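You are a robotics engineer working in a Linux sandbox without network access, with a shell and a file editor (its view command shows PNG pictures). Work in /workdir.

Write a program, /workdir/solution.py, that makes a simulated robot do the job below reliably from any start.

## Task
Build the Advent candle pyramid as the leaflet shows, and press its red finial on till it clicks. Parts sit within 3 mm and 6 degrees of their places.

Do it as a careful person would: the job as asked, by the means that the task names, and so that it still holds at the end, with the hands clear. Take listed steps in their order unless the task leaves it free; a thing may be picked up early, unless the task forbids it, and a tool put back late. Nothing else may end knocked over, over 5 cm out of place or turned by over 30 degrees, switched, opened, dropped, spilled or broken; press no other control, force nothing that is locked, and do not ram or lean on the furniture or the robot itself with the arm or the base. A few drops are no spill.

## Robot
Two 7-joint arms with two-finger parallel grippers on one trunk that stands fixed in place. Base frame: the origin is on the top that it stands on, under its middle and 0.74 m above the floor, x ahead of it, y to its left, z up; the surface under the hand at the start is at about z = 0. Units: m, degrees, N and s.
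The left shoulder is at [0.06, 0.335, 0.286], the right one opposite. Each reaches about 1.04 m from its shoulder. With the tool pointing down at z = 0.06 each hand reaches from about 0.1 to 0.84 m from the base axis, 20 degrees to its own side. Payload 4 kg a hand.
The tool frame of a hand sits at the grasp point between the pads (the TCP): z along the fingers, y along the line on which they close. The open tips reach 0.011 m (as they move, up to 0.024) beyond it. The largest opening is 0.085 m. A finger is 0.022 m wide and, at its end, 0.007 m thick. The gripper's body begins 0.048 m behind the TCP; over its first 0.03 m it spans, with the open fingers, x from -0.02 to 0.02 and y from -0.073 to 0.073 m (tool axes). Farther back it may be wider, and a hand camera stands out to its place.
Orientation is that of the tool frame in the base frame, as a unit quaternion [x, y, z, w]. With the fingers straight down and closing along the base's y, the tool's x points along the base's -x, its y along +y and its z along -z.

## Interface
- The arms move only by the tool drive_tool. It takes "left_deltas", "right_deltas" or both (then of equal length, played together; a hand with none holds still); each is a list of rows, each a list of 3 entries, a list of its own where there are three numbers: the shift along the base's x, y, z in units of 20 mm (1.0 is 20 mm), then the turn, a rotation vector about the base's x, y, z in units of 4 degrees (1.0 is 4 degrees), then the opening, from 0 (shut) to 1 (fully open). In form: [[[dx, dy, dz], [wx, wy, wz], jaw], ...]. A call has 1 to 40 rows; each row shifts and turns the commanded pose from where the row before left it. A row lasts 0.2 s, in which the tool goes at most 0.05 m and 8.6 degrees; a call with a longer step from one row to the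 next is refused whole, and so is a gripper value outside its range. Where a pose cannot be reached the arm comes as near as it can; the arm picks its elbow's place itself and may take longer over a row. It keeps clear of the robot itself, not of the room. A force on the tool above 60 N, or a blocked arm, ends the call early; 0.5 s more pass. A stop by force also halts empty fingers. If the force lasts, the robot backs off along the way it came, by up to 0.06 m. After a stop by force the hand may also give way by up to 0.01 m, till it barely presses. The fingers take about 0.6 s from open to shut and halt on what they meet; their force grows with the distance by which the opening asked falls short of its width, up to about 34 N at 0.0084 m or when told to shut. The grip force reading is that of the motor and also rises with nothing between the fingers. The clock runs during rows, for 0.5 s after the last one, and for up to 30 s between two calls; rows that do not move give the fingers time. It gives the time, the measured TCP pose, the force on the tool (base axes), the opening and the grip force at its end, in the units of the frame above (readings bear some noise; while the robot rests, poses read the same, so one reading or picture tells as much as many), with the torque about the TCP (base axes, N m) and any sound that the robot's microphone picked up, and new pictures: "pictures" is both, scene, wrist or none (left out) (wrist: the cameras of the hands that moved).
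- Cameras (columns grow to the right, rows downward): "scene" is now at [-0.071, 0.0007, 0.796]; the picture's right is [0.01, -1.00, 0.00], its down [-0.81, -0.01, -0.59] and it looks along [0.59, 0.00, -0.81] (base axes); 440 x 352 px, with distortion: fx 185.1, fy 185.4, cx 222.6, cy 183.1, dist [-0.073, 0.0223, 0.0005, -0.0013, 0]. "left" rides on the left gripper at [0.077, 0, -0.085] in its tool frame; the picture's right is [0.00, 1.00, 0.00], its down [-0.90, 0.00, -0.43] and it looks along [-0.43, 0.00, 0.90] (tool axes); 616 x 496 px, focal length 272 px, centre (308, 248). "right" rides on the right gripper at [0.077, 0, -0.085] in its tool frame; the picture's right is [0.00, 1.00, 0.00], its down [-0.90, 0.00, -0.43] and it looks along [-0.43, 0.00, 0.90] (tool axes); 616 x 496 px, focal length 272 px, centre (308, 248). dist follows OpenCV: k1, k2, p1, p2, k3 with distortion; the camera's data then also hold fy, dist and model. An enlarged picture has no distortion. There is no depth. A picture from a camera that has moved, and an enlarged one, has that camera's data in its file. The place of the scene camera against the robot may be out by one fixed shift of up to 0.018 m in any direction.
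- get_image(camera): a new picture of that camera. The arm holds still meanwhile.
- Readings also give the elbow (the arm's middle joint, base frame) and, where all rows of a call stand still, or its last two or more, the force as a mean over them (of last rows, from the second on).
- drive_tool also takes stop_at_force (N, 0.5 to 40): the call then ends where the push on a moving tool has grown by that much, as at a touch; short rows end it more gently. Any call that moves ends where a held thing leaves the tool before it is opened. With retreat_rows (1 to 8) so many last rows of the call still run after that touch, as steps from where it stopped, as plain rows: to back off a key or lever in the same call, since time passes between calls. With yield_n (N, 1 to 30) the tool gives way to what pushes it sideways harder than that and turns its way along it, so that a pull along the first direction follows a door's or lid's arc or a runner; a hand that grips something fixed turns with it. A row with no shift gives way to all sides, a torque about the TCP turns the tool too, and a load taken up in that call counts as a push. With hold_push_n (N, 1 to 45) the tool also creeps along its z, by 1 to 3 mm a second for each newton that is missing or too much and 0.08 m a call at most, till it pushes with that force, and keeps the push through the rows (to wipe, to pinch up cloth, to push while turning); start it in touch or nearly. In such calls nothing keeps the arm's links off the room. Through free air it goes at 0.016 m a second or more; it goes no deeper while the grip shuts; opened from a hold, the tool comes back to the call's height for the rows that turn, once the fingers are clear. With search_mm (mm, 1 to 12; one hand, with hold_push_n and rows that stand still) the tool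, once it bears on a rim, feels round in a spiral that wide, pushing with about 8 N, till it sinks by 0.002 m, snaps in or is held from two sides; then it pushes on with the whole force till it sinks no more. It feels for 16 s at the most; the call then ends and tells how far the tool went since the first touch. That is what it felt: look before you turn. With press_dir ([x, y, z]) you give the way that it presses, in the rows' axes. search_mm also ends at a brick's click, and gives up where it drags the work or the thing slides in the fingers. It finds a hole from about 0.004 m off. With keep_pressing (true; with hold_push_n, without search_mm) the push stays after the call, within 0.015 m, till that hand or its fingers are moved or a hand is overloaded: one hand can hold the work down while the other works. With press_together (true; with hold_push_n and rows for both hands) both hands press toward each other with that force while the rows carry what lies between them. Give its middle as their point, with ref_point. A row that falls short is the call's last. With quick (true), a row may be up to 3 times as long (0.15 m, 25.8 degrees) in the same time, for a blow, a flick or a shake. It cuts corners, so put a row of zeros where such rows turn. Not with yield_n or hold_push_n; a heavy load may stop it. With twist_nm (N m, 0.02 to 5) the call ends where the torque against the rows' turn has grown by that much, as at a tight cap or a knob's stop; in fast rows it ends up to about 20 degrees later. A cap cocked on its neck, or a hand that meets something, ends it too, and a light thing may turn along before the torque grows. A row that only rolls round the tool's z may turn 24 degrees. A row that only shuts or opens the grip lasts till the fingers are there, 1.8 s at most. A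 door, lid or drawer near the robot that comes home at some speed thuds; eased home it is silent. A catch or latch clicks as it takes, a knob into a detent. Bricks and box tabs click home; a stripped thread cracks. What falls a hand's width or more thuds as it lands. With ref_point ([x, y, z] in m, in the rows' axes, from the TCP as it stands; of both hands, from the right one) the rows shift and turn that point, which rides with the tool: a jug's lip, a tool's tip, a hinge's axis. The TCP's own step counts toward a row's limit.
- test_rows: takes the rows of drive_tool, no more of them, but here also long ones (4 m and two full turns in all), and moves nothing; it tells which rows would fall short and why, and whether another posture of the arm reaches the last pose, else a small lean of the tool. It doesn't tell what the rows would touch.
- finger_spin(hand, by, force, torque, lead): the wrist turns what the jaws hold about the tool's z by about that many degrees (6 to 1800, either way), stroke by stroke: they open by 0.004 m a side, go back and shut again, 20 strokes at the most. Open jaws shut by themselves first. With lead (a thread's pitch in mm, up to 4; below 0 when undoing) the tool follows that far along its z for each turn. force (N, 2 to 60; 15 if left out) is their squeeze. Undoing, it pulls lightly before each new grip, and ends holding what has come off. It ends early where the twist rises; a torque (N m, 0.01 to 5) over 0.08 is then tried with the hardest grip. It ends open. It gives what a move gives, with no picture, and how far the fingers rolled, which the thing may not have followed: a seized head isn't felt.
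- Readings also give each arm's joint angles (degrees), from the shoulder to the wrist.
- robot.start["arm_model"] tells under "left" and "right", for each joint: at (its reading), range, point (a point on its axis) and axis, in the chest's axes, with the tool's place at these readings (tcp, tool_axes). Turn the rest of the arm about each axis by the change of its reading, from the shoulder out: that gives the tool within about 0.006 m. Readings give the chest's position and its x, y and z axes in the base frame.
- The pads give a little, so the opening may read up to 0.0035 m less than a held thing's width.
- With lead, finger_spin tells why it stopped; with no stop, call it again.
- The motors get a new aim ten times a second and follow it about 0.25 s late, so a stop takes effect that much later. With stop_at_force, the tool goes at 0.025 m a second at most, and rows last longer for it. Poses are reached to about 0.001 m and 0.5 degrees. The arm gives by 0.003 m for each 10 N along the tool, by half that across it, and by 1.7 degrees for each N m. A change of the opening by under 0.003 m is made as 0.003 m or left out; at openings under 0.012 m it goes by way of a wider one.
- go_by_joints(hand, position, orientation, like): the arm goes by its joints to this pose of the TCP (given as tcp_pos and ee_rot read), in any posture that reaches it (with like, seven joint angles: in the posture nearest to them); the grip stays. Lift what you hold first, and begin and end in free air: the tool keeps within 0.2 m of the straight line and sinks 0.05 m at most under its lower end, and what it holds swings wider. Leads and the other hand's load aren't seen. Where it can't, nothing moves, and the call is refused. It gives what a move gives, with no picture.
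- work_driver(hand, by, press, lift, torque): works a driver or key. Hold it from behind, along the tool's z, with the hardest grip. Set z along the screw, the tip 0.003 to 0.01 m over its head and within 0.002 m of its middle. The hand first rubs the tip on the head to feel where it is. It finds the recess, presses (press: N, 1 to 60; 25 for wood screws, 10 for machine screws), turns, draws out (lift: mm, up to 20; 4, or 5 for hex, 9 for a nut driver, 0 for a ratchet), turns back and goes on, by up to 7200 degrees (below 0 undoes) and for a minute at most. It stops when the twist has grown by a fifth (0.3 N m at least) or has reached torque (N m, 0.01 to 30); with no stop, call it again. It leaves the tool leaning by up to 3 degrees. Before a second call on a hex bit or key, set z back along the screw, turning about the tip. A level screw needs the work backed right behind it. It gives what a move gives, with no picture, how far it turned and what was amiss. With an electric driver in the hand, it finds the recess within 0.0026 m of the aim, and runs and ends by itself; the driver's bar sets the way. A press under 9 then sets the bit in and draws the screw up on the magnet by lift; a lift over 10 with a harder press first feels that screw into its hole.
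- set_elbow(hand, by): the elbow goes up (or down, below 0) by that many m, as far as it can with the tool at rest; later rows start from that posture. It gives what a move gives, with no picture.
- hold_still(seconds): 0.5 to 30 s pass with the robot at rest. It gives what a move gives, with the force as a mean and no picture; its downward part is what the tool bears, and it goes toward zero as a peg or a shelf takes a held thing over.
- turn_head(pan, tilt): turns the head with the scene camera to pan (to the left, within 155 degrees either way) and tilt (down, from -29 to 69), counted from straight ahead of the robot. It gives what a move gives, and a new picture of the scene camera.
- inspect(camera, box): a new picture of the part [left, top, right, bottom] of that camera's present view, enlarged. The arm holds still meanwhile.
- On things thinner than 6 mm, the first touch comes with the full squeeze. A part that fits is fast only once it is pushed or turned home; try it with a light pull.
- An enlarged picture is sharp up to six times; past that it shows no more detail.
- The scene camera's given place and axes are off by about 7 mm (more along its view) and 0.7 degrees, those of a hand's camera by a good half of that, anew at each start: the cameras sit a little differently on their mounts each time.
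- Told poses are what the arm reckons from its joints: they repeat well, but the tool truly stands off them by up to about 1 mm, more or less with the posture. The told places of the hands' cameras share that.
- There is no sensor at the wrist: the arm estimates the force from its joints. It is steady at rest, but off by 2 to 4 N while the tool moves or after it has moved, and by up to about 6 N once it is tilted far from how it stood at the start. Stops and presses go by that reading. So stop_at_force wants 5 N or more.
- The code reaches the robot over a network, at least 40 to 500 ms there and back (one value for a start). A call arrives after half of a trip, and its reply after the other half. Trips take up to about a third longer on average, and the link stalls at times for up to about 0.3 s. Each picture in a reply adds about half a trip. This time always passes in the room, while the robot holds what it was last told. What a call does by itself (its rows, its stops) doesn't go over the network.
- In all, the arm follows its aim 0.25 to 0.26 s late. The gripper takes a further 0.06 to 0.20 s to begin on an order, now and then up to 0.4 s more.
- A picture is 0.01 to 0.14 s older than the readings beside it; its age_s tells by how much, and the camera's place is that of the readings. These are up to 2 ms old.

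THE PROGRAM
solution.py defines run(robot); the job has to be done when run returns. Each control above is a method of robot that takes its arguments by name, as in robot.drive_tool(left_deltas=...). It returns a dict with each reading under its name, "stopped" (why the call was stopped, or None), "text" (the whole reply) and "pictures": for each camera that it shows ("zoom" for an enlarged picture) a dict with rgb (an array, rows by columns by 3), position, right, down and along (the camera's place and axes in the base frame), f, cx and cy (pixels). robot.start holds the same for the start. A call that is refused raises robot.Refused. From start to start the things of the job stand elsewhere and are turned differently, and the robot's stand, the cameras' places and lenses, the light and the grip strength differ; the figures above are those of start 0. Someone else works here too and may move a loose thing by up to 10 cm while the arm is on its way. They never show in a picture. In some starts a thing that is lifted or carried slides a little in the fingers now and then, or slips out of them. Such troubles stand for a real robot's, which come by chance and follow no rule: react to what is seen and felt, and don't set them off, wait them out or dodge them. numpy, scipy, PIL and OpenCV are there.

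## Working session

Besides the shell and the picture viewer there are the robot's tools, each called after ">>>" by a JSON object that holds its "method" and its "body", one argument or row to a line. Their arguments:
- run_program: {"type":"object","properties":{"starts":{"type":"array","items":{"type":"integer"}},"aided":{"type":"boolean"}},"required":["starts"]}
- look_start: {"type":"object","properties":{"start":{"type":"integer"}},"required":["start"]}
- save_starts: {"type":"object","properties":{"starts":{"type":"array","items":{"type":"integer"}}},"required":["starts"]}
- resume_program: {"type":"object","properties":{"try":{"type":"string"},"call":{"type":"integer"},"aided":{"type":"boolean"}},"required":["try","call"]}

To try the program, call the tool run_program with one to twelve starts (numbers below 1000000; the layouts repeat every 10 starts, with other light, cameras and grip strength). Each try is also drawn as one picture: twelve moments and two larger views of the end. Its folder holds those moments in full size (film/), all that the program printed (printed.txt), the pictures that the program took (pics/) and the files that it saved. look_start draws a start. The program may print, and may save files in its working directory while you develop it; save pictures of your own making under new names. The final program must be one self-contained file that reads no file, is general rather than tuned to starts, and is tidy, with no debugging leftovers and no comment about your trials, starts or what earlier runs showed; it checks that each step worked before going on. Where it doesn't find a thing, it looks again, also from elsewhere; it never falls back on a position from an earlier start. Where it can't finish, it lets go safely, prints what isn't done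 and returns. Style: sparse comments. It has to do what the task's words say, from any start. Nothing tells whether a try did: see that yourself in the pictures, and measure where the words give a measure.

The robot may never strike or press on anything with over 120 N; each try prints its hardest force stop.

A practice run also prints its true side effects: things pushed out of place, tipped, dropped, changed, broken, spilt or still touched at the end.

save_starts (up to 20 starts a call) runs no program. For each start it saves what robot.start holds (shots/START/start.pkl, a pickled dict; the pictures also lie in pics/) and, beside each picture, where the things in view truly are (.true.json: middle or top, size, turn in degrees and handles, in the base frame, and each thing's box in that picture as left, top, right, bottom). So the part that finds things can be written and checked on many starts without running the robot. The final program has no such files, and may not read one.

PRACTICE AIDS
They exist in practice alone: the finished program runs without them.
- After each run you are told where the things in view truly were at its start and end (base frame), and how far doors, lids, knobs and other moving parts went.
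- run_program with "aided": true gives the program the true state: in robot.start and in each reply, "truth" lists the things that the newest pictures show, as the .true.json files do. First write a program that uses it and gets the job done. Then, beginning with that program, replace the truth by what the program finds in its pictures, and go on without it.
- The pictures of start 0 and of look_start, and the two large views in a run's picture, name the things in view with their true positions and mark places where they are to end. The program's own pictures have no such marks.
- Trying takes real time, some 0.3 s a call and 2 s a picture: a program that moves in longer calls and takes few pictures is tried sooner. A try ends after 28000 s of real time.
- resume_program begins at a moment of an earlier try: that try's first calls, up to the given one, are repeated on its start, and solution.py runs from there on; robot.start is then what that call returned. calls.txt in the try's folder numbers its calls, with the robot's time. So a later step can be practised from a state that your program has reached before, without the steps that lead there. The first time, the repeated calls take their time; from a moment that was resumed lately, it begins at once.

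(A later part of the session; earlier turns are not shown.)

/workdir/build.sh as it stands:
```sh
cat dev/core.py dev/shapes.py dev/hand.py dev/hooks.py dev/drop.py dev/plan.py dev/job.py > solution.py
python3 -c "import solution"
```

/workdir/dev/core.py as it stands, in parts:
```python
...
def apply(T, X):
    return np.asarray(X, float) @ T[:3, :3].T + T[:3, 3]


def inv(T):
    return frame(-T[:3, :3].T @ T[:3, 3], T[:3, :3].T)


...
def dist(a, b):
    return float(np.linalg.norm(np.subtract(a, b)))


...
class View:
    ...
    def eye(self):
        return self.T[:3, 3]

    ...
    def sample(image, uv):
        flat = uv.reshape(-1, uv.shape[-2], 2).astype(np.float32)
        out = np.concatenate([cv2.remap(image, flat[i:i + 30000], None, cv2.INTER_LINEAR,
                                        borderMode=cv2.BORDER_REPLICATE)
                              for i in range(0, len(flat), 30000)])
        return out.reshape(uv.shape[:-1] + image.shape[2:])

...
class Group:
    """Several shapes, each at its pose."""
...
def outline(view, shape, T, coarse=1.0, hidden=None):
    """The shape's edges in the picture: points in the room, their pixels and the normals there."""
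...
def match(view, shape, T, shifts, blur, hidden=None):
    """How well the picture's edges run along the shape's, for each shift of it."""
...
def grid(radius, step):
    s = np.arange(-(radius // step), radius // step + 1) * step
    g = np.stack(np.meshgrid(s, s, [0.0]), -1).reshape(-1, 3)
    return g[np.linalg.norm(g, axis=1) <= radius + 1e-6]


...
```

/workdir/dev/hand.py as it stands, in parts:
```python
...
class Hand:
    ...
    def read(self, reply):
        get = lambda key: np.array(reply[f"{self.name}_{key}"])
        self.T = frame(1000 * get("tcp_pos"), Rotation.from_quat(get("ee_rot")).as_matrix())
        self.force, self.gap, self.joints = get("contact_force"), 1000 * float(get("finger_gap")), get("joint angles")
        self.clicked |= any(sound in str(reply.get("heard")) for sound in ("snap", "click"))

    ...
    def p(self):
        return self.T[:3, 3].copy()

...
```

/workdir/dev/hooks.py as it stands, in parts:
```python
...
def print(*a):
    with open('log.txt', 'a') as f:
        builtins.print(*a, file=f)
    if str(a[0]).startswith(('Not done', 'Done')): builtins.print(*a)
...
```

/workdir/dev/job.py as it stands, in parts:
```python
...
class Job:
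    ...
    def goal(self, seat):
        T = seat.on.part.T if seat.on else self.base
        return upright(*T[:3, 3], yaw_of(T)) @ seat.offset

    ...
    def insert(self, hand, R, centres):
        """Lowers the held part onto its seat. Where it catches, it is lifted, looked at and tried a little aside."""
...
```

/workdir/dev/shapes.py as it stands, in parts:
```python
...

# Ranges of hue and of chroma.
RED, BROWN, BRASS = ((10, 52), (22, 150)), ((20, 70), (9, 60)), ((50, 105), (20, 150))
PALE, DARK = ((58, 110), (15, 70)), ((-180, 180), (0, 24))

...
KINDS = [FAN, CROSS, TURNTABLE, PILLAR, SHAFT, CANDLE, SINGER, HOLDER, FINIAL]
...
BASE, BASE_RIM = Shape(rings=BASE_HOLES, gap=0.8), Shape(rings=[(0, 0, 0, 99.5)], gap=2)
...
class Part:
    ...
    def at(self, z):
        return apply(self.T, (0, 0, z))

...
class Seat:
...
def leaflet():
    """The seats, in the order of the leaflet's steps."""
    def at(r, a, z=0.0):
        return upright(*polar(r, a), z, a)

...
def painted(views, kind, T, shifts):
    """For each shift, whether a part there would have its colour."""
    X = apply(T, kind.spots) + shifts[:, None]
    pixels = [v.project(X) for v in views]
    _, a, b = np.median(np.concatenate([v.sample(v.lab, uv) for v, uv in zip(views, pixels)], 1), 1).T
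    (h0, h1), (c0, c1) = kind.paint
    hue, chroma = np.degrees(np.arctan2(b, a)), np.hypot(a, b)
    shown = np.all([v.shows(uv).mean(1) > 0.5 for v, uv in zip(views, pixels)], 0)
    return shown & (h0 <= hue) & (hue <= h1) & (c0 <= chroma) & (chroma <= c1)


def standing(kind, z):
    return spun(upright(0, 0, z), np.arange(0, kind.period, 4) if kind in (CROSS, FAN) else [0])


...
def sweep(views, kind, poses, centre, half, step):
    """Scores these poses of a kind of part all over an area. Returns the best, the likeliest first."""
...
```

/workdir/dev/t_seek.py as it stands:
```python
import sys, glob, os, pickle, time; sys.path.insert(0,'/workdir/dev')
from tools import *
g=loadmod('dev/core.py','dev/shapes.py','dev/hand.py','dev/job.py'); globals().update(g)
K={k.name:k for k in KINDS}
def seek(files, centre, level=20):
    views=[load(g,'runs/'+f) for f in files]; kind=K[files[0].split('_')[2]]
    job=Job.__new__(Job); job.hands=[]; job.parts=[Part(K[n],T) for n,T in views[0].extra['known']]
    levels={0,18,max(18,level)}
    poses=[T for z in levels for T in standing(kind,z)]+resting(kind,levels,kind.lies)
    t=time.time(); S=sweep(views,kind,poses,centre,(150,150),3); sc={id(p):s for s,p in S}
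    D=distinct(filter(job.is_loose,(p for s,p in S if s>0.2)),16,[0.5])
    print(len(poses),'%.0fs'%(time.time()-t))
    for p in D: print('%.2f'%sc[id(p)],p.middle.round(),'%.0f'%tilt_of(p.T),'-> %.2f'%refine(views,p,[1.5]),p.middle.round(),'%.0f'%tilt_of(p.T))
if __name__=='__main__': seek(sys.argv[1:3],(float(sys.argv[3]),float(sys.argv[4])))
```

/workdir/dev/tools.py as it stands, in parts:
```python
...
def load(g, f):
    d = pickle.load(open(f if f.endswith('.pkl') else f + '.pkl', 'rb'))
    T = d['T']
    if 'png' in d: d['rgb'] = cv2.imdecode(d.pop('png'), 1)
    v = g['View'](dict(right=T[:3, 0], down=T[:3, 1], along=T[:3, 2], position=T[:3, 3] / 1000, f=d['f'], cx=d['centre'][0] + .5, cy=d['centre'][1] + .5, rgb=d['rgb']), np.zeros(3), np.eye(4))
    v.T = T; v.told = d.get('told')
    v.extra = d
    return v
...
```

```bash
cd /workdir && python3 - <<'EOF'
s=open('dev/shapes.py').read()
def rep(a,b):
    global s
    assert s.count(a)==1,(a,s.count(a))
    s=s.replace(a,b)
rep('''# Ranges of hue and of chroma.
RED, BROWN, BRASS = ((10, 52), (22, 150)), ((20, 70), (9, 60)), ((50, 105), (20, 150))
PALE, DARK = ((58, 110), (15, 70)), ((-180, 180), (0, 24))''','''# Ranges of hue and of saturation.
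RED, BROWN, BRASS = ((10, 55), (0.65, 3)), ((20, 70), (0.25, 0.9)), ((50, 105), (0.52, 3))
PALE, DARK = ((58, 110), (0.2, 0.95)), ((-180, 180), (0, 0.38))''')
rep('''    _, a, b = np.median(np.concatenate([v.sample(v.lab, uv) for v, uv in zip(views, pixels)], 1), 1).T
    (h0, h1), (c0, c1) = kind.paint
    hue, chroma = np.degrees(np.arctan2(b, a)), np.hypot(a, b)
''','''    light, a, b = np.median(np.concatenate([v.sample(v.lab, uv) for v, uv in zip(views, pixels)], 1), 1).T
    (h0, h1), (s0, s1) = kind.paint
    hue, saturation = np.degrees(np.arctan2(b, a)), np.hypot(a, b) / (light + 16)
''')
rep("(c0 <= chroma) & (chroma <= c1)","(s0 <= saturation) & (saturation <= s1)")
open('dev/shapes.py','w').write(s)
EOF
python3 dev/t_seek.py 026_start8/163_holder_seek 026_start8/165_holder_seek 380 84 | head -9
cat > dev/t_survey.py <<'EOF'
import sys,glob; sys.path.insert(0,'/workdir/dev')
from t_seek import *
for d in sorted(glob.glob('runs/%03d_*'%int(sys.argv[1])))[int(sys.argv[2])::2]:
    out=[]
    for h in ('left','right'):
        views=[load(g,sorted(glob.glob(d+'/*tray_%s%d.pkl'%(h,k)))[-1]) for k in (1,2)]
        T,size=views[0].extra['pose'],views[0].extra['size']
        out+=[(s,p) for kind in KINDS for s,p in sweep(views,kind,standing(kind,kind.stock),T[:2,3],(170,170),4 if kind.wide else 2) if np.all(np.abs(apply(inv(T),p.at(0))[:2])<size)]
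    parts=[];sc=[]
    for s,part in sorted(out,key=lambda s:-s[0]):
        kind=part.kind
        if all(dist(part.T[:2,3],p.T[:2,3])>max(kind.radius,p.kind.radius)+5 for p in parts) and sum(p.kind is kind for p in parts)<kind.count: parts.append(part); sc.append(s)
    print(d,len(parts),' '.join('%s %.2f'%(k.name[:3],min([s for s,p in zip(sc,parts) if p.kind is k],default=0)) for k in KINDS))
EOF
python3 dev/t_survey.py 27 0 & python3 dev/t_survey.py 27 1; wait
```

```text
186 21s
0.60 [497. -33.   9.] 0 -> 0.14 [498. -30.  12.] 16
0.58 [494. -27.  27.] 0 -> 0.14 [498. -30.  11.] 18
0.35 [386. -60.  16.] 48 -> 0.13 [388. -63.  10.] 53
0.33 [425. -93.  12.] 106 -> 0.09 [419. -98.  -6.] 114
0.32 [398. 222.   9.] 0 -> 0.12 [401. 221.   3.] 3
0.31 [419. -60.  16.] 48 -> 0.06 [416. -64.  12.] 62
0.31 [404. -30.  30.] 106 -> 0.09 [405. -26.  29.] 93
0.30 [401. -36.  12.] 106 -> 0.09 [403. -34.  13.] 94
runs/027_start301 20 fan 0.80 cro 0.64 tur 0.66 pil 0.52 sha 0.41 can 0.67 sin 0.61 hol 0.68 fin 0.59
runs/027_start303 20 fan 0.81 cro 0.65 tur 0.67 pil 0.55 sha 0.50 can 0.69 sin 0.61 hol 0.64 fin 0.56
runs/027_start307 20 fan 0.79 cro 0.63 tur 0.67 pil 0.54 sha 0.41 can 0.71 sin 0.63 hol 0.64 fin 0.59
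runs/027_start309 20 fan 0.81 cro 0.63 tur 0.69 pil 0.54 sha 0.45 can 0.66 sin 0.59 hol 0.65 fin 0.59
runs/027_start300 20 fan 0.77 cro 0.63 tur 0.66 pil 0.51 sha 0.39 can 0.67 sin 0.60 hol 0.66 fin 0.59
runs/027_start302 20 fan 0.79 cro 0.60 tur 0.64 pil 0.49 sha 0.43 can 0.65 sin 0.54 hol 0.63 fin 0.60
runs/027_start305 20 fan 0.80 cro 0.67 tur 0.65 pil 0.53 sha 0.52 can 0.65 sin 0.59 hol 0.62 fin 0.55
runs/027_start308 20 fan 0.79 cro 0.62 tur 0.66 pil 0.55 sha 0.44 can 0.69 sin 0.63 hol 0.70 fin 0.59
```

```bash
cd /workdir && cat > dev/plan.py <<'EOF'
SALT = 1
PLAN = lambda seed, rng: ([{4, 16}, {4, 17}, {4, 18}, {4, 19}, {16, 19}, {17, 19}, {18, 19}, {0, 17}, {1, 18}, {2, 16}][seed % 10], 20)
WHERE = lambda rng: rng.uniform(0, 1) ** 1.2
EOF
cp dev/plan.py dev/plan_singles.py; sh build.sh; cp dev/job.py dev/job_v3b.py
```

```text
(no output)
```

>>> {"method": "run_program", "body": {
  "starts": [0,1,2,3,4,5,6,7,8,9]
}}

```text
start 0: the program ran to its end; ended at 2612 s after 822 calls; force stops 0; side effects: none; picture: runs/028_start0/film.png
truly, at the start (base frame, m): pyramid base middle [0.544, -0.033, 0.01], turned 76.0 degrees; pyramid turntable middle [0.45, -0.333, 0.026], turned 89.0 degrees; carol singer middle [0.594, -0.389, 0.037], turned 89.0 degrees; carol singer middle [0.595, -0.337, 0.037], turned 89.0 degrees; carol singer middle [0.597, -0.285, 0.037], turned 89.0 degrees; turned pillar middle [0.359, -0.383, 0.076], turned 89.0 degrees; brass candle holder middle [0.539, -0.388, 0.02], turned 89.0 degrees; turned pillar middle [0.36, -0.331, 0.076], turned 89.0 degrees; brass candle holder middle [0.54, -0.336, 0.02], turned 89.0 degrees; turned pillar middle [0.362, -0.279, 0.076], turned 89.0 degrees; brass candle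 holder middle [0.542, -0.284, 0.02], turned 89.0 degrees; turned pillar middle [0.363, -0.227, 0.076], turned 89.0 degrees; brass candle holder middle [0.543, -0.232, 0.02], turned 89.0 degrees; pyramid shaft middle [0.453, -0.229, 0.085], turned 89.0 degrees; red pyramid candle middle [0.35, 0.21, 0.038], turned 90.0 degrees; red pyramid candle middle [0.405, 0.21, 0.038], turned 90.0 degrees
truly, at the end (base frame, m): pyramid base middle [0.544, -0.033, 0.01], turned 76.0 degrees; pyramid turntable middle [0.543, -0.033, 0.03], turned 76.0 degrees; carol singer middle [0.574, -0.041, 0.052], turned 76.0 degrees; carol singer middle [0.485, -0.048, 0.036], turned 127.0 degrees; carol singer middle [0.534, -0.003, 0.052], turned -165.0 degrees; turned pillar middle [0.527, -0.099, 0.08], turned 90.0 degrees; brass candle holder middle [0.475, -0.075, 0.024], turned 90.0 degrees; turned pillar middle [0.477, -0.017, 0.08], turned 45.0 degrees; brass candle holder middle [0.585, -0.102, 0.024], turned 90.0 degrees; turned pillar middle [0.61, -0.05, 0.08], turned 45.0 degrees; brass candle holder middle [0.503, 0.035, 0.024], turned 90.0 degrees; turned pillar middle [0.56, 0.033, 0.08], turned 45.0 degrees; brass candle holder middle [0.612, 0.008, 0.024], turned 45.0 degrees; pyramid shaft middle [0.496, -0.119, 0.029], turned -39.0 degrees; red pyramid candle middle [0.585, -0.102, 0.058], turned 78.0 degrees; red pyramid candle middle [0.475, -0.075, 0.058], turned 91.0 degrees
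Not done, as too many troubles. Still to be set: singer, shaft, cross, fan, finial

start 1: the program ran to its end; ended at 957 s after 638 calls; force stops 0; side effects: none; picture: runs/028_start1/film.png
truly, at the start (base frame, m): pyramid base middle [0.556, -0.053, 0.01], turned 96.0 degrees; pyramid turntable middle [0.445, -0.336, 0.026], turned 90.0 degrees; carol singer middle [0.59, -0.388, 0.037], turned 90.0 degrees; carol singer middle [0.59, -0.336, 0.037], turned 90.0 degrees; carol singer middle [0.59, -0.284, 0.037], turned 90.0 degrees; turned pillar middle [0.355, -0.388, 0.076], turned 90.0 degrees; brass candle holder middle [0.535, -0.388, 0.02], turned 90.0 degrees; turned pillar middle [0.355, -0.336, 0.076], turned 90.0 degrees; brass candle holder middle [0.535, -0.336, 0.02], turned 90.0 degrees; turned pillar middle [0.355, -0.284, 0.076], turned 90.0 degrees; brass candle holder middle [0.535, -0.284, 0.02], turned 90.0 degrees; turned pillar middle [0.355, -0.232, 0.076], turned 90.0 degrees; brass candle holder middle [0.535, -0.232, 0.02], turned 90.0 degrees; pyramid shaft middle [0.445, -0.232, 0.085], turned 90.0 degrees; red pyramid candle middle [0.353, 0.199, 0.038], turned 93.0 degrees; red pyramid candle middle [0.408, 0.202, 0.038], turned 93.0 degrees
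truly, at the end (base frame, m): pyramid base middle [0.556, -0.053, 0.01], turned 96.0 degrees; pyramid turntable middle [0.557, -0.052, 0.03], turned 95.0 degrees; carol singer middle [0.539, -0.026, 0.052], turned -144.0 degrees; carol singer middle [0.588, -0.05, 0.052], turned 94.0 degrees; carol singer middle [0.544, -0.081, 0.052], turned -24.0 degrees; turned pillar middle [0.563, -0.12, 0.08], turned 96.0 degrees; turned pillar middle [0.489, -0.06, 0.08], turned 51.0 degrees; brass candle holder middle [0.619, -0.103, 0.024], turned 96.0 degrees; turned pillar middle [0.624, -0.045, 0.08], turned 51.0 degrees; brass candle holder middle [0.494, -0.002, 0.024], turned 89.0 degrees; turned pillar middle [0.549, 0.015, 0.08], turned 141.0 degrees; brass candle holder middle [0.607, 0.01, 0.024], turned 141.0 degrees; pyramid shaft middle [0.557, -0.052, 0.12], turned 75.0 degrees; red pyramid candle middle [0.619, -0.103, 0.058], turned 99.0 degrees; red pyramid candle middle [0.507, -0.115, 0.058], turned 99.0 degrees; red pyramid candle middle [0.494, -0.002, 0.058], turned 99.0 degrees
Done: the pyramid stands and its finial has clicked.

start 2: the program ran to its end; ended at 1829 s after 990 calls; force stops 0; side effects: none; picture: runs/028_start2/film.png
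truly, at the start (base frame, m): pyramid base middle [0.55, -0.014, 0.01], turned 83.0 degrees; pyramid turntable middle [0.464, -0.332, 0.026], turned 91.0 degrees; carol singer middle [0.61, -0.382, 0.037], turned 91.0 degrees; carol singer middle [0.609, -0.33, 0.037], turned 91.0 degrees; carol singer middle [0.608, -0.278, 0.037], turned 91.0 degrees; turned pillar middle [0.375, -0.385, 0.076], turned 91.0 degrees; brass candle holder middle [0.555, -0.383, 0.02], turned 91.0 degrees; turned pillar middle [0.374, -0.333, 0.076], turned 91.0 degrees; brass candle holder middle [0.554, -0.331, 0.02], turned 91.0 degrees; turned pillar middle [0.373, -0.281, 0.076], turned 91.0 degrees; brass candle holder middle [0.553, -0.279, 0.02], turned 91.0 degrees; turned pillar middle [0.372, -0.229, 0.076], turned 91.0 degrees; brass candle holder middle [0.552, -0.227, 0.02], turned 91.0 degrees; pyramid shaft middle [0.462, -0.228, 0.085], turned 91.0 degrees; red pyramid candle middle [0.35, 0.21, 0.038], turned 90.0 degrees; red pyramid candle middle [0.405, 0.21, 0.038], turned 90.0 degrees
truly, at the end (base frame, m): pyramid base middle [0.55, -0.014, 0.01], turned 83.0 degrees; pyramid turntable middle [0.55, -0.014, 0.03], turned -35.0 degrees; carol singer middle [0.536, 0.015, 0.052], turned -155.0 degrees; carol singer middle [0.582, -0.016, 0.052], turned 84.0 degrees; carol singer middle [0.532, -0.04, 0.052], turned -34.0 degrees; turned pillar middle [0.541, -0.082, 0.08], turned 84.0 degrees; brass candle holder middle [0.486, -0.063, 0.024], turned 84.0 degrees; turned pillar middle [0.482, -0.006, 0.08], turned 129.0 degrees; turned pillar middle [0.617, -0.023, 0.08], turned 39.0 degrees; brass candle holder middle [0.501, 0.049, 0.024], turned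 39.0 degrees; turned pillar middle [0.559, 0.053, 0.08], turned 129.0 degrees; brass candle holder middle [0.613, 0.034, 0.024], turned 129.0 degrees; pyramid shaft middle [0.55, -0.014, 0.12], turned 87.0 degrees; red pyramid candle middle [0.599, -0.077, 0.058], turned 83.0 degrees; red pyramid candle middle [0.487, -0.063, 0.058], turned 83.0 degrees; red pyramid candle middle [0.501, 0.048, 0.058], turned 84.0 degrees
Done: the pyramid stands and its finial has clicked.

start 3: the program did not end by itself; ended at 1123 s after 619 calls; force stops 0; side effects: none; picture: runs/028_start3/film.png
truly, at the start (base frame, m): pyramid base middle [0.519, -0.049, 0.01], turned 93.0 degrees; pyramid turntable middle [0.461, -0.346, 0.026], turned 86.0 degrees; carol singer middle [0.603, -0.407, 0.037], turned 86.0 degrees; carol singer middle [0.606, -0.355, 0.037], turned 86.0 degrees; carol singer middle [0.609, -0.303, 0.037], turned 86.0 degrees; turned pillar middle [0.368, -0.392, 0.076], turned 86.0 degrees; brass candle holder middle [0.548, -0.403, 0.02], turned 86.0 degrees; turned pillar middle [0.372, -0.34, 0.076], turned 86.0 degrees; brass candle holder middle [0.551, -0.351, 0.02], turned 86.0 degrees; turned pillar middle [0.375, -0.288, 0.076], turned 86.0 degrees; brass candle holder middle [0.554, -0.299, 0.02], turned 86.0 degrees; turned pillar middle [0.378, -0.236, 0.076], turned 86.0 degrees; brass candle holder middle [0.558, -0.248, 0.02], turned 86.0 degrees; pyramid shaft middle [0.468, -0.242, 0.085], turned 86.0 degrees; red pyramid candle middle [0.35, 0.2, 0.038], turned 91.0 degrees; red pyramid candle middle [0.405, 0.201, 0.038], turned 91.0 degrees
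truly, at the end (base frame, m): pyramid base middle [0.519, -0.049, 0.01], turned 93.0 degrees; pyramid turntable middle [0.519, -0.049, 0.03], turned 94.0 degrees; carol singer middle [0.551, -0.047, 0.052], turned 93.0 degrees; carol singer middle [0.505, -0.078, 0.052], turned -26.0 degrees; carol singer middle [0.501, -0.022, 0.052], turned -146.0 degrees; turned pillar middle [0.523, -0.117, 0.08], turned 90.0 degrees; turned pillar middle [0.451, -0.053, 0.08], turned 45.0 degrees; turned pillar middle [0.587, -0.045, 0.08], turned 45.0 degrees; brass candle holder middle [0.459, 0.004, 0.024], turned 135.0 degrees; turned pillar middle [0.515, 0.019, 0.08], turned 45.0 degrees; brass candle holder middle [0.572, 0.011, 0.024], turned 46.0 degrees; red pyramid candle middle [0.465, -0.109, 0.058], turned 95.0 degrees; red pyramid candle middle [0.459, 0.004, 0.058], turned 95.0 degrees; red pyramid candle middle [0.572, 0.01, 0.058], turned 95.0 degrees; pyramid cross piece middle [0.519, -0.049, 0.145], turned 93.0 degrees; fan wheel middle [0.519, -0.049, 0.177], turned 93.0 degrees

start 4: the program did not end by itself; ended at 1099 s after 611 calls; force stops 0; side effects: pyramid finial on the floor; picture: runs/028_start4/film.png
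truly, at the start (base frame, m): pyramid base middle [0.506, -0.035, 0.01], turned 75.0 degrees; pyramid turntable middle [0.457, -0.336, 0.026], turned 92.0 degrees; carol singer middle [0.604, -0.383, 0.037], turned 92.0 degrees; carol singer middle [0.602, -0.331, 0.037], turned 92.0 degrees; carol singer middle [0.6, -0.279, 0.037], turned 92.0 degrees; turned pillar middle [0.369, -0.391, 0.076], turned 92.0 degrees; brass candle holder middle [0.549, -0.385, 0.02], turned 92.0 degrees; turned pillar middle [0.367, -0.339, 0.076], turned 92.0 degrees; brass candle holder middle [0.547, -0.333, 0.02], turned 92.0 degrees; turned pillar middle [0.365, -0.287, 0.076], turned 92.0 degrees; brass candle holder middle [0.545, -0.281, 0.02], turned 92.0 degrees; turned pillar middle [0.364, -0.235, 0.076], turned 92.0 degrees; brass candle holder middle [0.544, -0.229, 0.02], turned 92.0 degrees; pyramid shaft middle [0.454, -0.232, 0.085], turned 92.0 degrees; red pyramid candle middle [0.351, 0.197, 0.038], turned 93.0 degrees; red pyramid candle middle [0.406, 0.2, 0.038], turned 93.0 degrees
truly, at the end (base frame, m): pyramid base middle [0.506, -0.035, 0.01], turned 75.0 degrees; pyramid turntable middle [0.506, -0.035, 0.03], turned 75.0 degrees; carol singer middle [0.484, -0.057, 0.052], turned -44.0 degrees; carol singer middle [0.498, -0.004, 0.052], turned -164.0 degrees; turned pillar middle [0.489, -0.101, 0.08], turned 92.0 degrees; brass candle holder middle [0.437, -0.076, 0.024], turned 93.0 degrees; turned pillar middle [0.44, -0.018, 0.08], turned 137.0 degrees; turned pillar middle [0.572, -0.052, 0.08], turned 137.0 degrees; brass candle holder middle [0.466, 0.034, 0.024], turned 93.0 degrees; turned pillar middle [0.523, 0.031, 0.08], turned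 137.0 degrees; brass candle holder middle [0.575, 0.005, 0.024], turned 137.0 degrees; pyramid shaft middle [0.507, -0.035, 0.12], turned 81.0 degrees; red pyramid candle middle [0.547, -0.104, 0.058], turned 94.0 degrees; red pyramid candle middle [0.437, -0.076, 0.058], turned 94.0 degrees; red pyramid candle middle [0.466, 0.034, 0.058], turned 94.0 degrees; red pyramid candle middle [0.576, 0.005, 0.058], turned 94.0 degrees

start 5: the program ran to its end; ended at 3296 s after 933 calls; force stops 0; side effects: none; picture: runs/028_start5/film.png
truly, at the start (base frame, m): pyramid base middle [0.525, -0.052, 0.01], turned 71.0 degrees; pyramid turntable middle [0.443, -0.336, 0.026], turned 89.0 degrees; carol singer middle [0.588, -0.39, 0.037], turned 89.0 degrees; carol singer middle [0.588, -0.338, 0.037], turned 89.0 degrees; carol singer middle [0.589, -0.286, 0.037], turned 89.0 degrees; turned pillar middle [0.353, -0.387, 0.076], turned 89.0 degrees; brass candle holder middle [0.533, -0.389, 0.02], turned 89.0 degrees; turned pillar middle [0.353, -0.335, 0.076], turned 89.0 degrees; brass candle holder middle [0.533, -0.337, 0.02], turned 89.0 degrees; turned pillar middle [0.354, -0.283, 0.076], turned 89.0 degrees; brass candle holder middle [0.534, -0.285, 0.02], turned 89.0 degrees; turned pillar middle [0.355, -0.231, 0.076], turned 89.0 degrees; brass candle holder middle [0.535, -0.233, 0.02], turned 89.0 degrees; pyramid shaft middle [0.445, -0.232, 0.085], turned 89.0 degrees; red pyramid candle middle [0.355, 0.198, 0.038], turned 95.0 degrees; red pyramid candle middle [0.41, 0.202, 0.038], turned 95.0 degrees
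truly, at the end (base frame, m): pyramid base middle [0.525, -0.052, 0.01], turned 71.0 degrees; pyramid turntable middle [0.526, -0.052, 0.03], turned 71.0 degrees; carol singer middle [0.501, -0.073, 0.052], turned -49.0 degrees; carol singer middle [0.519, -0.02, 0.052], turned -170.0 degrees; turned pillar middle [0.503, -0.117, 0.08], turned 85.0 degrees; brass candle holder middle [0.454, -0.088, 0.024], turned 86.0 degrees; turned pillar middle [0.46, -0.03, 0.08], turned 41.0 degrees; brass candle holder middle [0.561, -0.124, 0.024], turned 85.0 degrees; turned pillar middle [0.59, -0.074, 0.08], turned 41.0 degrees; brass candle holder middle [0.49, 0.02, 0.024], turned 85.0 degrees; turned pillar middle [0.547, 0.012, 0.08], turned 42.0 degrees; brass candle holder middle [0.597, -0.017, 0.024], turned 131.0 degrees; pyramid shaft middle [0.526, -0.052, 0.12], turned 86.0 degrees; red pyramid candle middle [0.561, -0.124, 0.058], turned 91.0 degrees; red pyramid candle middle [0.454, -0.088, 0.058], turned 91.0 degrees; red pyramid candle middle [0.49, 0.02, 0.058], turned 91.0 degrees
Not done, as too many troubles. Still to be set: finial

start 6: the program ran to its end; ended at 1305 s after 682 calls; force stops 0; side effects: none; picture: runs/028_start6/film.png
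truly, at the start (base frame, m): pyramid base middle [0.534, -0.034, 0.01], turned 79.0 degrees; pyramid turntable middle [0.474, -0.33, 0.026], turned 89.0 degrees; carol singer middle [0.619, -0.383, 0.037], turned 89.0 degrees; carol singer middle [0.619, -0.331, 0.037], turned 89.0 degrees; carol singer middle [0.62, -0.279, 0.037], turned 89.0 degrees; turned pillar middle [0.384, -0.381, 0.076], turned 89.0 degrees; brass candle holder middle [0.564, -0.383, 0.02], turned 89.0 degrees; turned pillar middle [0.384, -0.329, 0.076], turned 89.0 degrees; brass candle holder middle [0.564, -0.331, 0.02], turned 89.0 degrees; turned pillar middle [0.385, -0.277, 0.076], turned 89.0 degrees; brass candle holder middle [0.565, -0.279, 0.02], turned 89.0 degrees; turned pillar middle [0.385, -0.225, 0.076], turned 89.0 degrees; brass candle holder middle [0.565, -0.227, 0.02], turned 89.0 degrees; pyramid shaft middle [0.475, -0.226, 0.085], turned 89.0 degrees; red pyramid candle middle [0.35, 0.21, 0.038], turned 90.0 degrees; red pyramid candle middle [0.405, 0.21, 0.038], turned 90.0 degrees
truly, at the end (base frame, m): pyramid base middle [0.534, -0.034, 0.01], turned 79.0 degrees; pyramid turntable middle [0.535, -0.034, 0.03], turned 80.0 degrees; carol singer middle [0.514, -0.059, 0.052], turned -40.0 degrees; carol singer middle [0.524, -0.004, 0.052], turned -159.0 degrees; turned pillar middle [0.521, -0.101, 0.08], turned 93.0 degrees; brass candle holder middle [0.468, -0.079, 0.024], turned 94.0 degrees; turned pillar middle [0.468, -0.021, 0.08], turned 50.0 degrees; brass candle holder middle [0.579, -0.101, 0.024], turned 93.0 degrees; turned pillar middle [0.601, -0.047, 0.08], turned 34.0 degrees; brass candle holder middle [0.49, 0.032, 0.024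], turned 98.0 degrees; turned pillar middle [0.548, 0.032, 0.08], turned 50.0 degrees; brass candle holder middle [0.601, 0.01, 0.024], turned 139.0 degrees; pyramid shaft middle [0.535, -0.034, 0.12], turned 96.0 degrees; red pyramid candle middle [0.468, -0.079, 0.058], turned 94.0 degrees; red pyramid candle middle [0.49, 0.032, 0.058], turned 99.0 degrees; pyramid cross piece middle [0.534, -0.034, 0.145], turned 79.0 degrees
Done: the pyramid stands and its finial has clicked.

start 7: the program ran to its end; ended at 1631 s after 790 calls; force stops 0; side effects: none; picture: runs/028_start7/film.png
truly, at the start (base frame, m): pyramid base middle [0.496, -0.018, 0.01], turned 99.0 degrees; pyramid turntable middle [0.454, -0.345, 0.026], turned 88.0 degrees; carol singer middle [0.597, -0.401, 0.037], turned 88.0 degrees; carol singer middle [0.599, -0.349, 0.037], turned 88.0 degrees; carol singer middle [0.601, -0.297, 0.037], turned 88.0 degrees; turned pillar middle [0.362, -0.394, 0.076], turned 88.0 degrees; brass candle holder middle [0.542, -0.399, 0.02], turned 88.0 degrees; turned pillar middle [0.364, -0.342, 0.076], turned 88.0 degrees; brass candle holder middle [0.544, -0.347, 0.02], turned 88.0 degrees; turned pillar middle [0.366, -0.29, 0.076], turned 88.0 degrees; brass candle holder middle [0.546, -0.295, 0.02], turned 88.0 degrees; turned pillar middle [0.368, -0.238, 0.076], turned 88.0 degrees; brass candle holder middle [0.547, -0.243, 0.02], turned 88.0 degrees; pyramid shaft middle [0.457, -0.241, 0.085], turned 88.0 degrees; red pyramid candle middle [0.35, 0.21, 0.038], turned 90.0 degrees; red pyramid candle middle [0.405, 0.21, 0.038], turned 90.0 degrees
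truly, at the end (base frame, m): pyramid base middle [0.496, -0.018, 0.01], turned 99.0 degrees; pyramid turntable middle [0.496, -0.018, 0.03], turned 102.0 degrees; carol singer middle [0.486, -0.049, 0.052], turned -17.0 degrees; carol singer middle [0.475, 0.006, 0.052], turned -139.0 degrees; carol singer middle [0.527, -0.012, 0.052], turned 101.0 degrees; turned pillar middle [0.507, -0.085, 0.08], turned 81.0 degrees; brass candle holder middle [0.45, -0.083, 0.024], turned 82.0 degrees; turned pillar middle [0.429, -0.029, 0.08], turned 30.0 degrees; brass candle holder middle [0.561, -0.065, 0.024], turned 82.0 degrees; turned pillar middle [0.563, -0.007, 0.08], turned 36.0 degrees; brass candle holder middle [0.432, 0.029, 0.024], turned 82.0 degrees; turned pillar middle [0.485, 0.049, 0.08], turned 37.0 degrees; brass candle holder middle [0.543, 0.047, 0.024], turned -143.0 degrees; pyramid shaft middle [0.496, -0.018, 0.12], turned 85.0 degrees; red pyramid candle middle [0.561, -0.065, 0.058], turned 84.0 degrees; red pyramid candle middle [0.45, -0.083, 0.058], turned 83.0 degrees
Done: the pyramid stands and its finial has clicked.

start 8: the program did not end by itself; ended at 1239 s after 618 calls; force stops 0; side effects: none; picture: runs/028_start8/film.png
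truly, at the start (base frame, m): pyramid base middle [0.496, -0.029, 0.01], turned 65.0 degrees; pyramid turntable middle [0.453, -0.343, 0.026], turned 83.0 degrees; carol singer middle [0.591, -0.412, 0.037], turned 83.0 degrees; carol singer middle [0.597, -0.36, 0.037], turned 83.0 degrees; carol singer middle [0.603, -0.308, 0.037], turned 83.0 degrees; turned pillar middle [0.358, -0.384, 0.076], turned 83.0 degrees; brass candle holder middle [0.537, -0.405, 0.02], turned 83.0 degrees; turned pillar middle [0.364, -0.333, 0.076], turned 83.0 degrees; brass candle holder middle [0.543, -0.354, 0.02], turned 83.0 degrees; turned pillar middle [0.37, -0.281, 0.076], turned 83.0 degrees; brass candle holder middle [0.549, -0.302, 0.02], turned 83.0 degrees; turned pillar middle [0.376, -0.229, 0.076], turned 83.0 degrees; brass candle holder middle [0.555, -0.25, 0.02], turned 83.0 degrees; pyramid shaft middle [0.465, -0.24, 0.085], turned 83.0 degrees; red pyramid candle middle [0.35, 0.21, 0.038], turned 90.0 degrees; red pyramid candle middle [0.405, 0.21, 0.038], turned 90.0 degrees
truly, at the end (base frame, m): pyramid base middle [0.496, -0.029, 0.01], turned 65.0 degrees; pyramid turntable middle [0.496, -0.029, 0.03], turned 66.0 degrees; carol singer middle [0.47, -0.047, 0.052], turned -52.0 degrees; carol singer middle [0.493, 0.003, 0.052], turned -172.0 degrees; carol singer middle [0.525, -0.042, 0.052], turned 68.0 degrees; turned pillar middle [0.467, -0.09, 0.08], turned 88.0 degrees; brass candle holder middle [0.421, -0.056, 0.024], turned 88.0 degrees; turned pillar middle [0.435, 0.001, 0.08], turned 46.0 degrees; brass candle holder middle [0.522, -0.104, 0.024], turned 135.0 degrees; turned pillar middle [0.557, -0.058, 0.08], turned 45.0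 degrees; brass candle holder middle [0.469, 0.047, 0.024], turned 80.0 degrees; turned pillar middle [0.525, 0.033, 0.08], turned 46.0 degrees; brass candle holder middle [0.571, -0.002, 0.024], turned 147.0 degrees; pyramid shaft middle [0.496, -0.028, 0.12], turned 89.0 degrees; red pyramid candle middle [0.522, -0.104, 0.058], turned 95.0 degrees; red pyramid candle middle [0.421, -0.056, 0.058], turned 95.0 degrees

start 9: the program ran to its end; ended at 1794 s after 769 calls; force stops 0; side effects: none; picture: runs/028_start9/film.png
truly, at the start (base frame, m): pyramid base middle [0.507, -0.025, 0.01], turned 81.0 degrees; pyramid turntable middle [0.445, -0.336, 0.026], turned 90.0 degrees; carol singer middle [0.59, -0.388, 0.037], turned 90.0 degrees; carol singer middle [0.59, -0.336, 0.037], turned 90.0 degrees; carol singer middle [0.59, -0.284, 0.037], turned 90.0 degrees; turned pillar middle [0.355, -0.388, 0.076], turned 90.0 degrees; brass candle holder middle [0.535, -0.388, 0.02], turned 90.0 degrees; turned pillar middle [0.355, -0.336, 0.076], turned 90.0 degrees; brass candle holder middle [0.535, -0.336, 0.02], turned 90.0 degrees; turned pillar middle [0.355, -0.284, 0.076], turned 90.0 degrees; brass candle holder middle [0.535, -0.284, 0.02], turned 90.0 degrees; turned pillar middle [0.355, -0.232, 0.076], turned 90.0 degrees; brass candle holder middle [0.535, -0.232, 0.02], turned 90.0 degrees; pyramid shaft middle [0.445, -0.232, 0.085], turned 90.0 degrees; red pyramid candle middle [0.35, 0.213, 0.038], turned 93.0 degrees; red pyramid candle middle [0.405, 0.215, 0.038], turned 93.0 degrees
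truly, at the end (base frame, m): pyramid base middle [0.507, -0.025, 0.01], turned 81.0 degrees; pyramid turntable middle [0.507, -0.026, 0.03], turned 53.0 degrees; carol singer middle [0.49, -0.02, 0.04], turned -11.0 degrees; carol singer middle [0.511, 0.006, 0.052], turned 172.0 degrees; carol singer middle [0.533, -0.045, 0.052], turned 51.0 degrees; turned pillar middle [0.497, -0.092, 0.08], turned 91.0 degrees; brass candle holder middle [0.442, -0.072, 0.024], turned 103.0 degrees; turned pillar middle [0.44, -0.014, 0.08], turned 50.0 degrees; brass candle holder middle [0.554, -0.09, 0.024], turned 102.0 degrees; turned pillar middle [0.574, -0.036, 0.08], turned 51.0 degrees; brass candle holder middle [0.461, 0.039, 0.024], turned 96.0 degrees; turned pillar middle [0.519, 0.042, 0.08], turned 51.0 degrees; brass candle holder middle [0.572, 0.021, 0.024], turned 142.0 degrees; pyramid shaft middle [0.466, -0.082, 0.028], turned 13.0 degrees; red pyramid candle middle [0.555, -0.09, 0.058], turned 99.0 degrees; red pyramid candle middle [0.443, -0.072, 0.058], turned 99.0 degrees
Not done, as the fingers cannot get at the fallen singer. Still to be set: singer, shaft, cross, fan, finial
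```

```bash
cd /workdir; for s in 3 4 8; do tail -8 runs/028_start$s/printed.txt | cut -c1-200; done; python3 dev/story.py 28 '*' 330 | awk '{k=substr($0,9,14); if (k==p && $0 ~ /^@/) {n++; if(n<2) print} else {n=0; print}; p=k}' | cut -c1-330 | head -90
```

```text
== 028_start0
DROP turntable [466 -162 233] @tur161 S ex[456 -175 15] t179 low-0.5 0.44 grips6 closed(20,0.0) !the fingers did not close on the turntable
@tur182 ex[455 -175 14] t179 low-1.0 0.47 grips12 closed(20,6.0) offer0.54 closed(80,17) i OK
!the shaft is not where it was
stock19 stock19 stock19 @sha561 S X0.04 X0.03 X0.01 ex[483 -178 91] t0.2 low5.0 0.39 grips40 closed(0,7.1)
DROP shaft [543 -32 283]
A singer has been knocked out of its seat.
@sin639 S ex[481 -36 35] t111 low21 0.28 grips0 drag ex[481 -41 34] t112 low20 0.23 grips0 drag ex[482 -49 35] t111 low21 0.25 grips0 !the right hand has no way to the singer
@sin673 ex[482 -49 35] t111 low21 0.21 grips0 !the right hand has no way to the singer
@sin683 ex[482 -48 35] t111 low21 0.23 grips0 !the right hand has no way to the singer
@sin693 ex[482 -49 34] t111 low20 0.21 grips0 !the right hand has no way to the singer
@sin703 ex[482 -48 35] t111 low21 0.24 grips0 !the right hand has no way to the singer
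@sin713 ex[482 -48 35] t111 low21 0.21 grips0 !the right hand has no way to the singer
@sin723 ex[482 -49 34] t111 low20 0.22 grips0 !the right hand has no way to the singer
@sin733 ex[482 -48 35] t111 low20 0.21 grips0 !the right hand has no way to the singer
@sin743 ex[482 -49 34] t111 low20 0.22 grips0 !the right hand has no way to the singer
@sin753 ex[482 -49 34] t111 low20 0.20 grips0 !the right hand has no way to the singer
@sin763 ex[482 -48 35] t111 low21 0.24 grips0 !the right hand has no way to the singer
@sin773 ex[482 -49 35] t111 low21 0.24 grips0 !the right hand has no way to the singer
@sin783 ex[482 -49 35] t111 low21 0.23 grips0 !the right hand has no way to the singer
Not done, as too many troubles. Still to be set: singer, shaft, cross, fan, finial
== 028_start1
DROP turntable [460 -244 232] @tur165 S ex[519 -407 39] t32 low3.5 0.43 grips102 closed(32,16) i OK
DROP cross [524 174 140] @cro536 S ex[525 195 23] t7.8 low18 0.60 grips6 closed(8,44) i i i OK
== 028_start2
DROP turntable [467 -285 228] @tur161 S ex[471 -303 41] t16 low15 0.39 grips34 closed(3,17) i OK
!the turntable does not face the right way
stock20 @tur331 OK
!the turntable does not face the right way
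stock20 @tur451 OK
DROP fan [426 226 136] @cro914 OK
== 028_start3
DROP turntable [454 -53 108] @tur155 S ex[449 -52 45] t12 low19 0.45 grips119 closed(12,17) i OK
DROP finial [551 118 190] @fan575 OK
!the fingers did not close on the finial
@fin601 ex[554 145 1.54] t178 low-12 0.73 grips34 closed(0,5.9) !the fingers did not close on the finial
== 028_start4
DROP shaft [499 -57 284] @sha476 S ex[521 -128 27] t98 low16 0.44 grips65 closed(0,4.0) lay ex[345 90 11] t99 low-2.2 0.33 grips287 closed(0,13) offer0.40 closed(48,7.2) i OK
DROP finial [517 12 253]
== 028_start5
DROP cross [491 58 185] @cro510 S ex[495 82 17] t10 low9.4 0.53 grips15 closed(11,44) i i i OK
DROP finial [566 206 146] @fan588 OK
!the fingers did not close on the finial
@fin614 ex[573 238 17] t179 low2.7 0.73 grips56 closed(0,6.8) !the fingers did not close on the finial
!the base is not to be seen
@fin644 ex[576 236 17] t178 low3.0 0.64 grips51 closed(0,4.4) !the fingers did not close on the finial
@fin666 ex[582 234 18] t179 low3.7 0.81 grips51 closed(0,5.2) !the fingers did not close on the finial
@fin686 ex[585 235 16] t178 low2.5 0.63 grips48 closed(0,4.4) !the fingers did not close on the finial
@fin710 ex[593 230 17] t178 low3.0 0.81 grips28 closed(0,6.8) !the fingers did not close on the finial
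@fin732 ex[594 228 17] t179 low3.5 0.80 grips28 closed(0,6.4) !the fingers did not close on the finial
!the base is not to be seen
@fin762 ex[594 229 17] t178 low2.6 0.69 grips28 closed(0,2.8) !the fingers did not close on the finial
@fin782 ex[601 232 18] t178 low3.7 0.75 grips51 closed(0,2.4) !the fingers did not close on the finial
@fin806 ex[609 230 16] t179 low2.6 0.76 grips28 closed(0,5.6) !the fingers did not close on the finial
@fin826 ex[611 228 17] t179 low3.1 0.78 grips56 closed(0,5.6) !the fingers did not close on the finial
@fin846 ex[613 228 17] t178 low3.3 0.59 grips56 closed(0,4.8) !the fingers did not close on the finial
!the base is not to be seen
@fin878 ex[618 227 17] t179 low3.5 0.64 grips56 closed(0,6.0) !the fingers did not close on the finial
@fin898 ex[620 225 17] t178 low2.9 0.76 grips56 closed(0,4.8) !the fingers did not close on the finial
@fin918 ex[622 225 17] t179 low2.9 0.76 grips56 closed(0,7.6) !the fingers did not close on the finial
Not done, as too many troubles. Still to be set: finial
== 028_start6
DROP fan [436 60 209] @cro502 OK
DROP finial [534 -35 267] @fan555 OK
== 028_start7
DROP holder [544 -122 81] @hol67 S ex[555 -152 14] t48 low-1.1 0.40 grips31 closed(48,20) i OK
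DROP cross [438 23 242]
A pillar has been knocked out of its seat.
@pil528 S X0.03 ex[506 -85 84] t0.2 low8.4 0.39 X0.04 X0.03 X0.03 S ex[423 -35 85] t6.4 low9.0 0.19 grips38 closed(6,15) i OK
SLID
!the cross did not go in
@cro688 i i i i i i SLID i i OK
== 028_start8
DROP holder [472 23 99] @hol87 S ex[486 -3.87 35] t47 low20 0.29 grips39 t- t- closed(35,20) i i i i i i OK
DROP fan [404 205 146] @cro597 OK
!the fingers met something beside the fan
== 028_start9
DROP holder [554 -90 99] @hol111 S ex[555 -101 39] t0.3 low19 0.39 grips38 closed(0,20) i OK
DROP shaft [465 -163 207]
A singer has been knocked out of its seat.
@sin510 S ex[496 3.56 55] t0.5 low25 0.48 grips0 drag ex[469 -9.86 40] t92 low30 0.34 grips0 drag ex[501 4.95 55] t0.7 low24 0.48 grips0 drag ex[479 -15 40] t93 low30 0.32 grips0 drag ex[502 4.37 55] t0.6 low24 0.45 grips0 drag ex[482 -24 40] t91 low30 0.33 grips0 drag ex[480 -13 40] t92 low30 0.33 grips0 drag ex[476 -12 39] t92
@sin605 ex[508 6.35 54] t0.6 low23 0.28 grips0 !the left hand has no way to the singer
@sin615 ex[483 -17 40] t93 low31 0.28 grips0 drag ex[484 -15 39] t92 low30 0.34 grips0 drag ex[487 -15 39] t92 low30 0.32 S ex[532 -45 55] t0.3 low24 0.49 grips0 drag ex[532 -45 55] t0.4 low24 0.49 grips0 drag ex[532 -45 55] t0.3 low25 0.45 grips0 drag ex[533 -45 55] t0.5 low25 0.45 grips0 drag ex[533 -45 55] t0.5 low24 0.48 gri
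Not done, as the fingers cannot get at the fallen singer. Still to be set: singer, shaft, cross, fan, finial
```

```bash
cd /workdir && for s in 3 4 8; do echo "== $s"; ls -la runs/028_start$s | grep -v pkl | tail -n +4 | awk '{print $5,$9}' | tr '\n' ' '; cat runs/028_start$s/printed.txt | tail -5 | cut -c1-300; tail -7 runs/028_start$s/log.txt | cut -c1-230; tail -2 runs/028_start$s/calls.txt; ls -lt --time-style=full-iso runs/028_start$s | head -5 | awk '{print $7,$9}' | cut -c1-8,19-; done
```

```text
== 3
1019849 calls.pk 13674 calls.txt 4096 film 1406316 film.png 21395 log.txt 12288 pics 0 printed.txt 76764 solution.py finial call 601
 examine finial [554.95 145.57   1.54] tilt 178.3 axis [-0.01  0.03 -1.  ] low -12.8 [0.73 1.   0.29 1.   0.25 1.   0.13 1.   0.13 1.   0.73 1.  ]
 clear grips 34
 chose z -4 play 13 drawback 0 room 21.9
 closed yaw 101 lean 0 gap 5.9 [-5.   0.  13.1] off [-0.08 -1.74  8.86]
Trouble: the fingers did not close on the finial
base left [517.93 -51.59  20.  ] yaw 3.1 score 0.25
618 1123.1 s drive_tool
619 1123.1 s get_image
 
05:42:29 film
05:41:47 pics
05:41:46 calls.pk
05:41:11 617_base.pkl
== 4
1005723 calls.pk 13481 calls.txt 4096 film 1407601 film.png 21319 log.txt 12288 pics 0 printed.txt 76764 solution.py DROP finial row 13 [517.   12.5 253. ]
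   [599 drive_tool] the held thing left the tool
Trouble: the finial slipped out of the fingers
base left [505.09 -36.72  20.  ] yaw -10.6 score 0.20
base left [506.59 -35.22  20.  ] yaw -10.6 score 0.14
base left [505.09 -35.22  20.  ] yaw -10.6 score 0.29
Trouble: the base is not to be seen
610 1098.3 s drive_tool
611 1098.9 s get_image
 
05:39:16 film
05:38:28 pics
05:38:27 calls.pk
05:38:18 607_base.pkl
== 8
1021475 calls.pk 13714 calls.txt 4096 film 1417104 film.png 23727 log.txt 12288 pics 0 printed.txt 76764 solution.py fan call 599
 seek [405.06 205.99] 29s 403,232,32:0.79 403,232,32:0.79
 examine fan [404.39 232.91  30.31] tilt 0.2 axis [ 0. -0.  1.] low 16.5 [0.55 1.   0.53 1.   0.55 1.   0.55 1.  ]
 clear grips 40
 chose z 15 play 13 drawback 0 room 30.0
   [614 drive_tool] stopped in row 3 (left hand): the force on the tool changed by as much as was asked; the commanded pose now lies on the row's line, as far along as the tool got
Trouble: the fingers met something beside the fan
617 1238.1 s drive_tool
618 1238.6 s get_image
 
05:39:01 film
05:38:12 pics
05:36:08 calls.pk
05:35:59 log.txt
```

```bash
cd /workdir && free -g | head -2; python3 - <<'EOF'
import sys,glob,resource; sys.path.insert(0,'dev')
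from t_seek import *
v=load(g,'runs/028_start4/607_base'); base=v.extra['pose']
job=Job.__new__(Job); job.base=base; job.seats=leaflet()
for s in job.seats[:-1]: s.part=Part(s.kind,job.goal(s))
whole=Group([(BASE_RIM,np.eye(4)),(BASE,np.eye(4))]+[(s.kind.shape,inv(base)@s.part.T) for s in job.seats if s.part])
print(len(outline(v,whole,base,4)[0]),len(grid(220,4)))
match(v,whole,base,grid(220,4),4); print(resource.getrusage(0).ru_maxrss/1e6,'GB')
EOF
grep -A42 "^DROP turntable" runs/028_start2/log.txt | grep -v chose | cut -c1-190 | tail -26
```

```text
               total        used        free      shared  buff/cache   available
Mem:               3           0           3           0           0           3
1600 9477
1.438364 GB
 seek [ 467.23 -285.26] 59s 470,-307,28:0.32 470,-307,27:0.32 470,-307,29:0.30 473,-314,17:0.17 475,-149,29:0.06 532,-97,18:0.04 475,-147,23:0.04 376,-278,11:0.04
 examine turntable [ 471.76 -303.46   41.89] tilt 16.3 axis [0.11 0.26 0.96] low 15.6 [0.21 1.   0.39 1.   0.39 1.   0.22 1.   0.21 1.   0.21 1.  ]
 clear grips 34
 closed yaw -123 lean 3 gap 17.8 [0.2 0.1 1.7] off [ 0.09 -0.   -0.12]
   [179 test_rows] every row is in reach
  test lean 14 yaw -187 every row is in reach
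 seat yaw -187 [550.36 -13.79  20.  ] moved [-0.37 -0.21 -0.  ] score 0.94 share 1.00
 grip [-3.8   0.1  40.23] moved [-0.   -0.06  0.  ] [ 0.94  0.   -4.  ] score 0.65 share 0.71 gap 17.8 | slid [-0.61  0.    1.06] [ 0.91  1.   -3.9 ] 0.65 vs 0.65 share 0
 insert gate 11 [ 0.3  -0.17 13.69] -> [ 0.2  -0.27 -0.11] [-2.1  0.6  4. ] False
 measure turntable [550.09 -13.64  19.94] moved [-0.27  0.15 -0.06] yaw -67.9 score 0.78 share 0.91
 check turntable off [-0.65 -0.06 -0.  ] error -58.7 orbit 0
 closed yaw -173 lean 0 gap 16.3 [0.1 0.  0.7] off [ 0.01 -0.1   0.04]
 measure turntable [549.88 -13.59  20.07] moved [-0.21  0.05  0.07] yaw -119.2 score 0.70 share 0.84
 check turntable off [-0.86 -0.01 -0.  ] error -7.4 orbit 0
 closed yaw -179 lean 0 gap 16.6 [-0.6  1.  -0.2] off [ 0.02 -0.25  0.04]
 measure turntable [550.13 -14.34  19.96] moved [ 0.25 -0.75 -0.04] yaw -119.6 score 0.78 share 0.90
 check turntable off [-0.61 -0.76 -0.  ] error -7.0 orbit 0
 closed yaw -180 lean 0 gap 16.6 [-0.3  2.8  1.8] off [-0.13  0.1   0.34]
 measure turntable [549.5  -14.74  19.96] moved [-0.63 -0.39 -0.03] yaw -120.8 score 0.77 share 0.90
 check turntable off [-1.24 -1.16 -0.  ] error -5.8 orbit 0
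 closed yaw -181 lean 0 gap 16.6 [0.5 1.1 1.7] off [-0.4  -0.   -0.06]
 measure turntable [549.67 -14.57  20.06] moved [0.17 0.16 0.06] yaw -120.6 score 0.80 share 0.90
 check turntable off [-1.07 -0.99 -0.  ] error -6.0 orbit 0
 closed yaw -181 lean 0 gap 16.6 [0.4 1.3 0.9] off [ 0.43 -0.07  0.44]
 measure turntable [550.23 -14.43  19.94] moved [ 0.56  0.14 -0.06] yaw -120.7 score 0.78 share 0.88
 check turntable off [-0.51 -0.85 -0.  ] error -5.9 orbit 0
```

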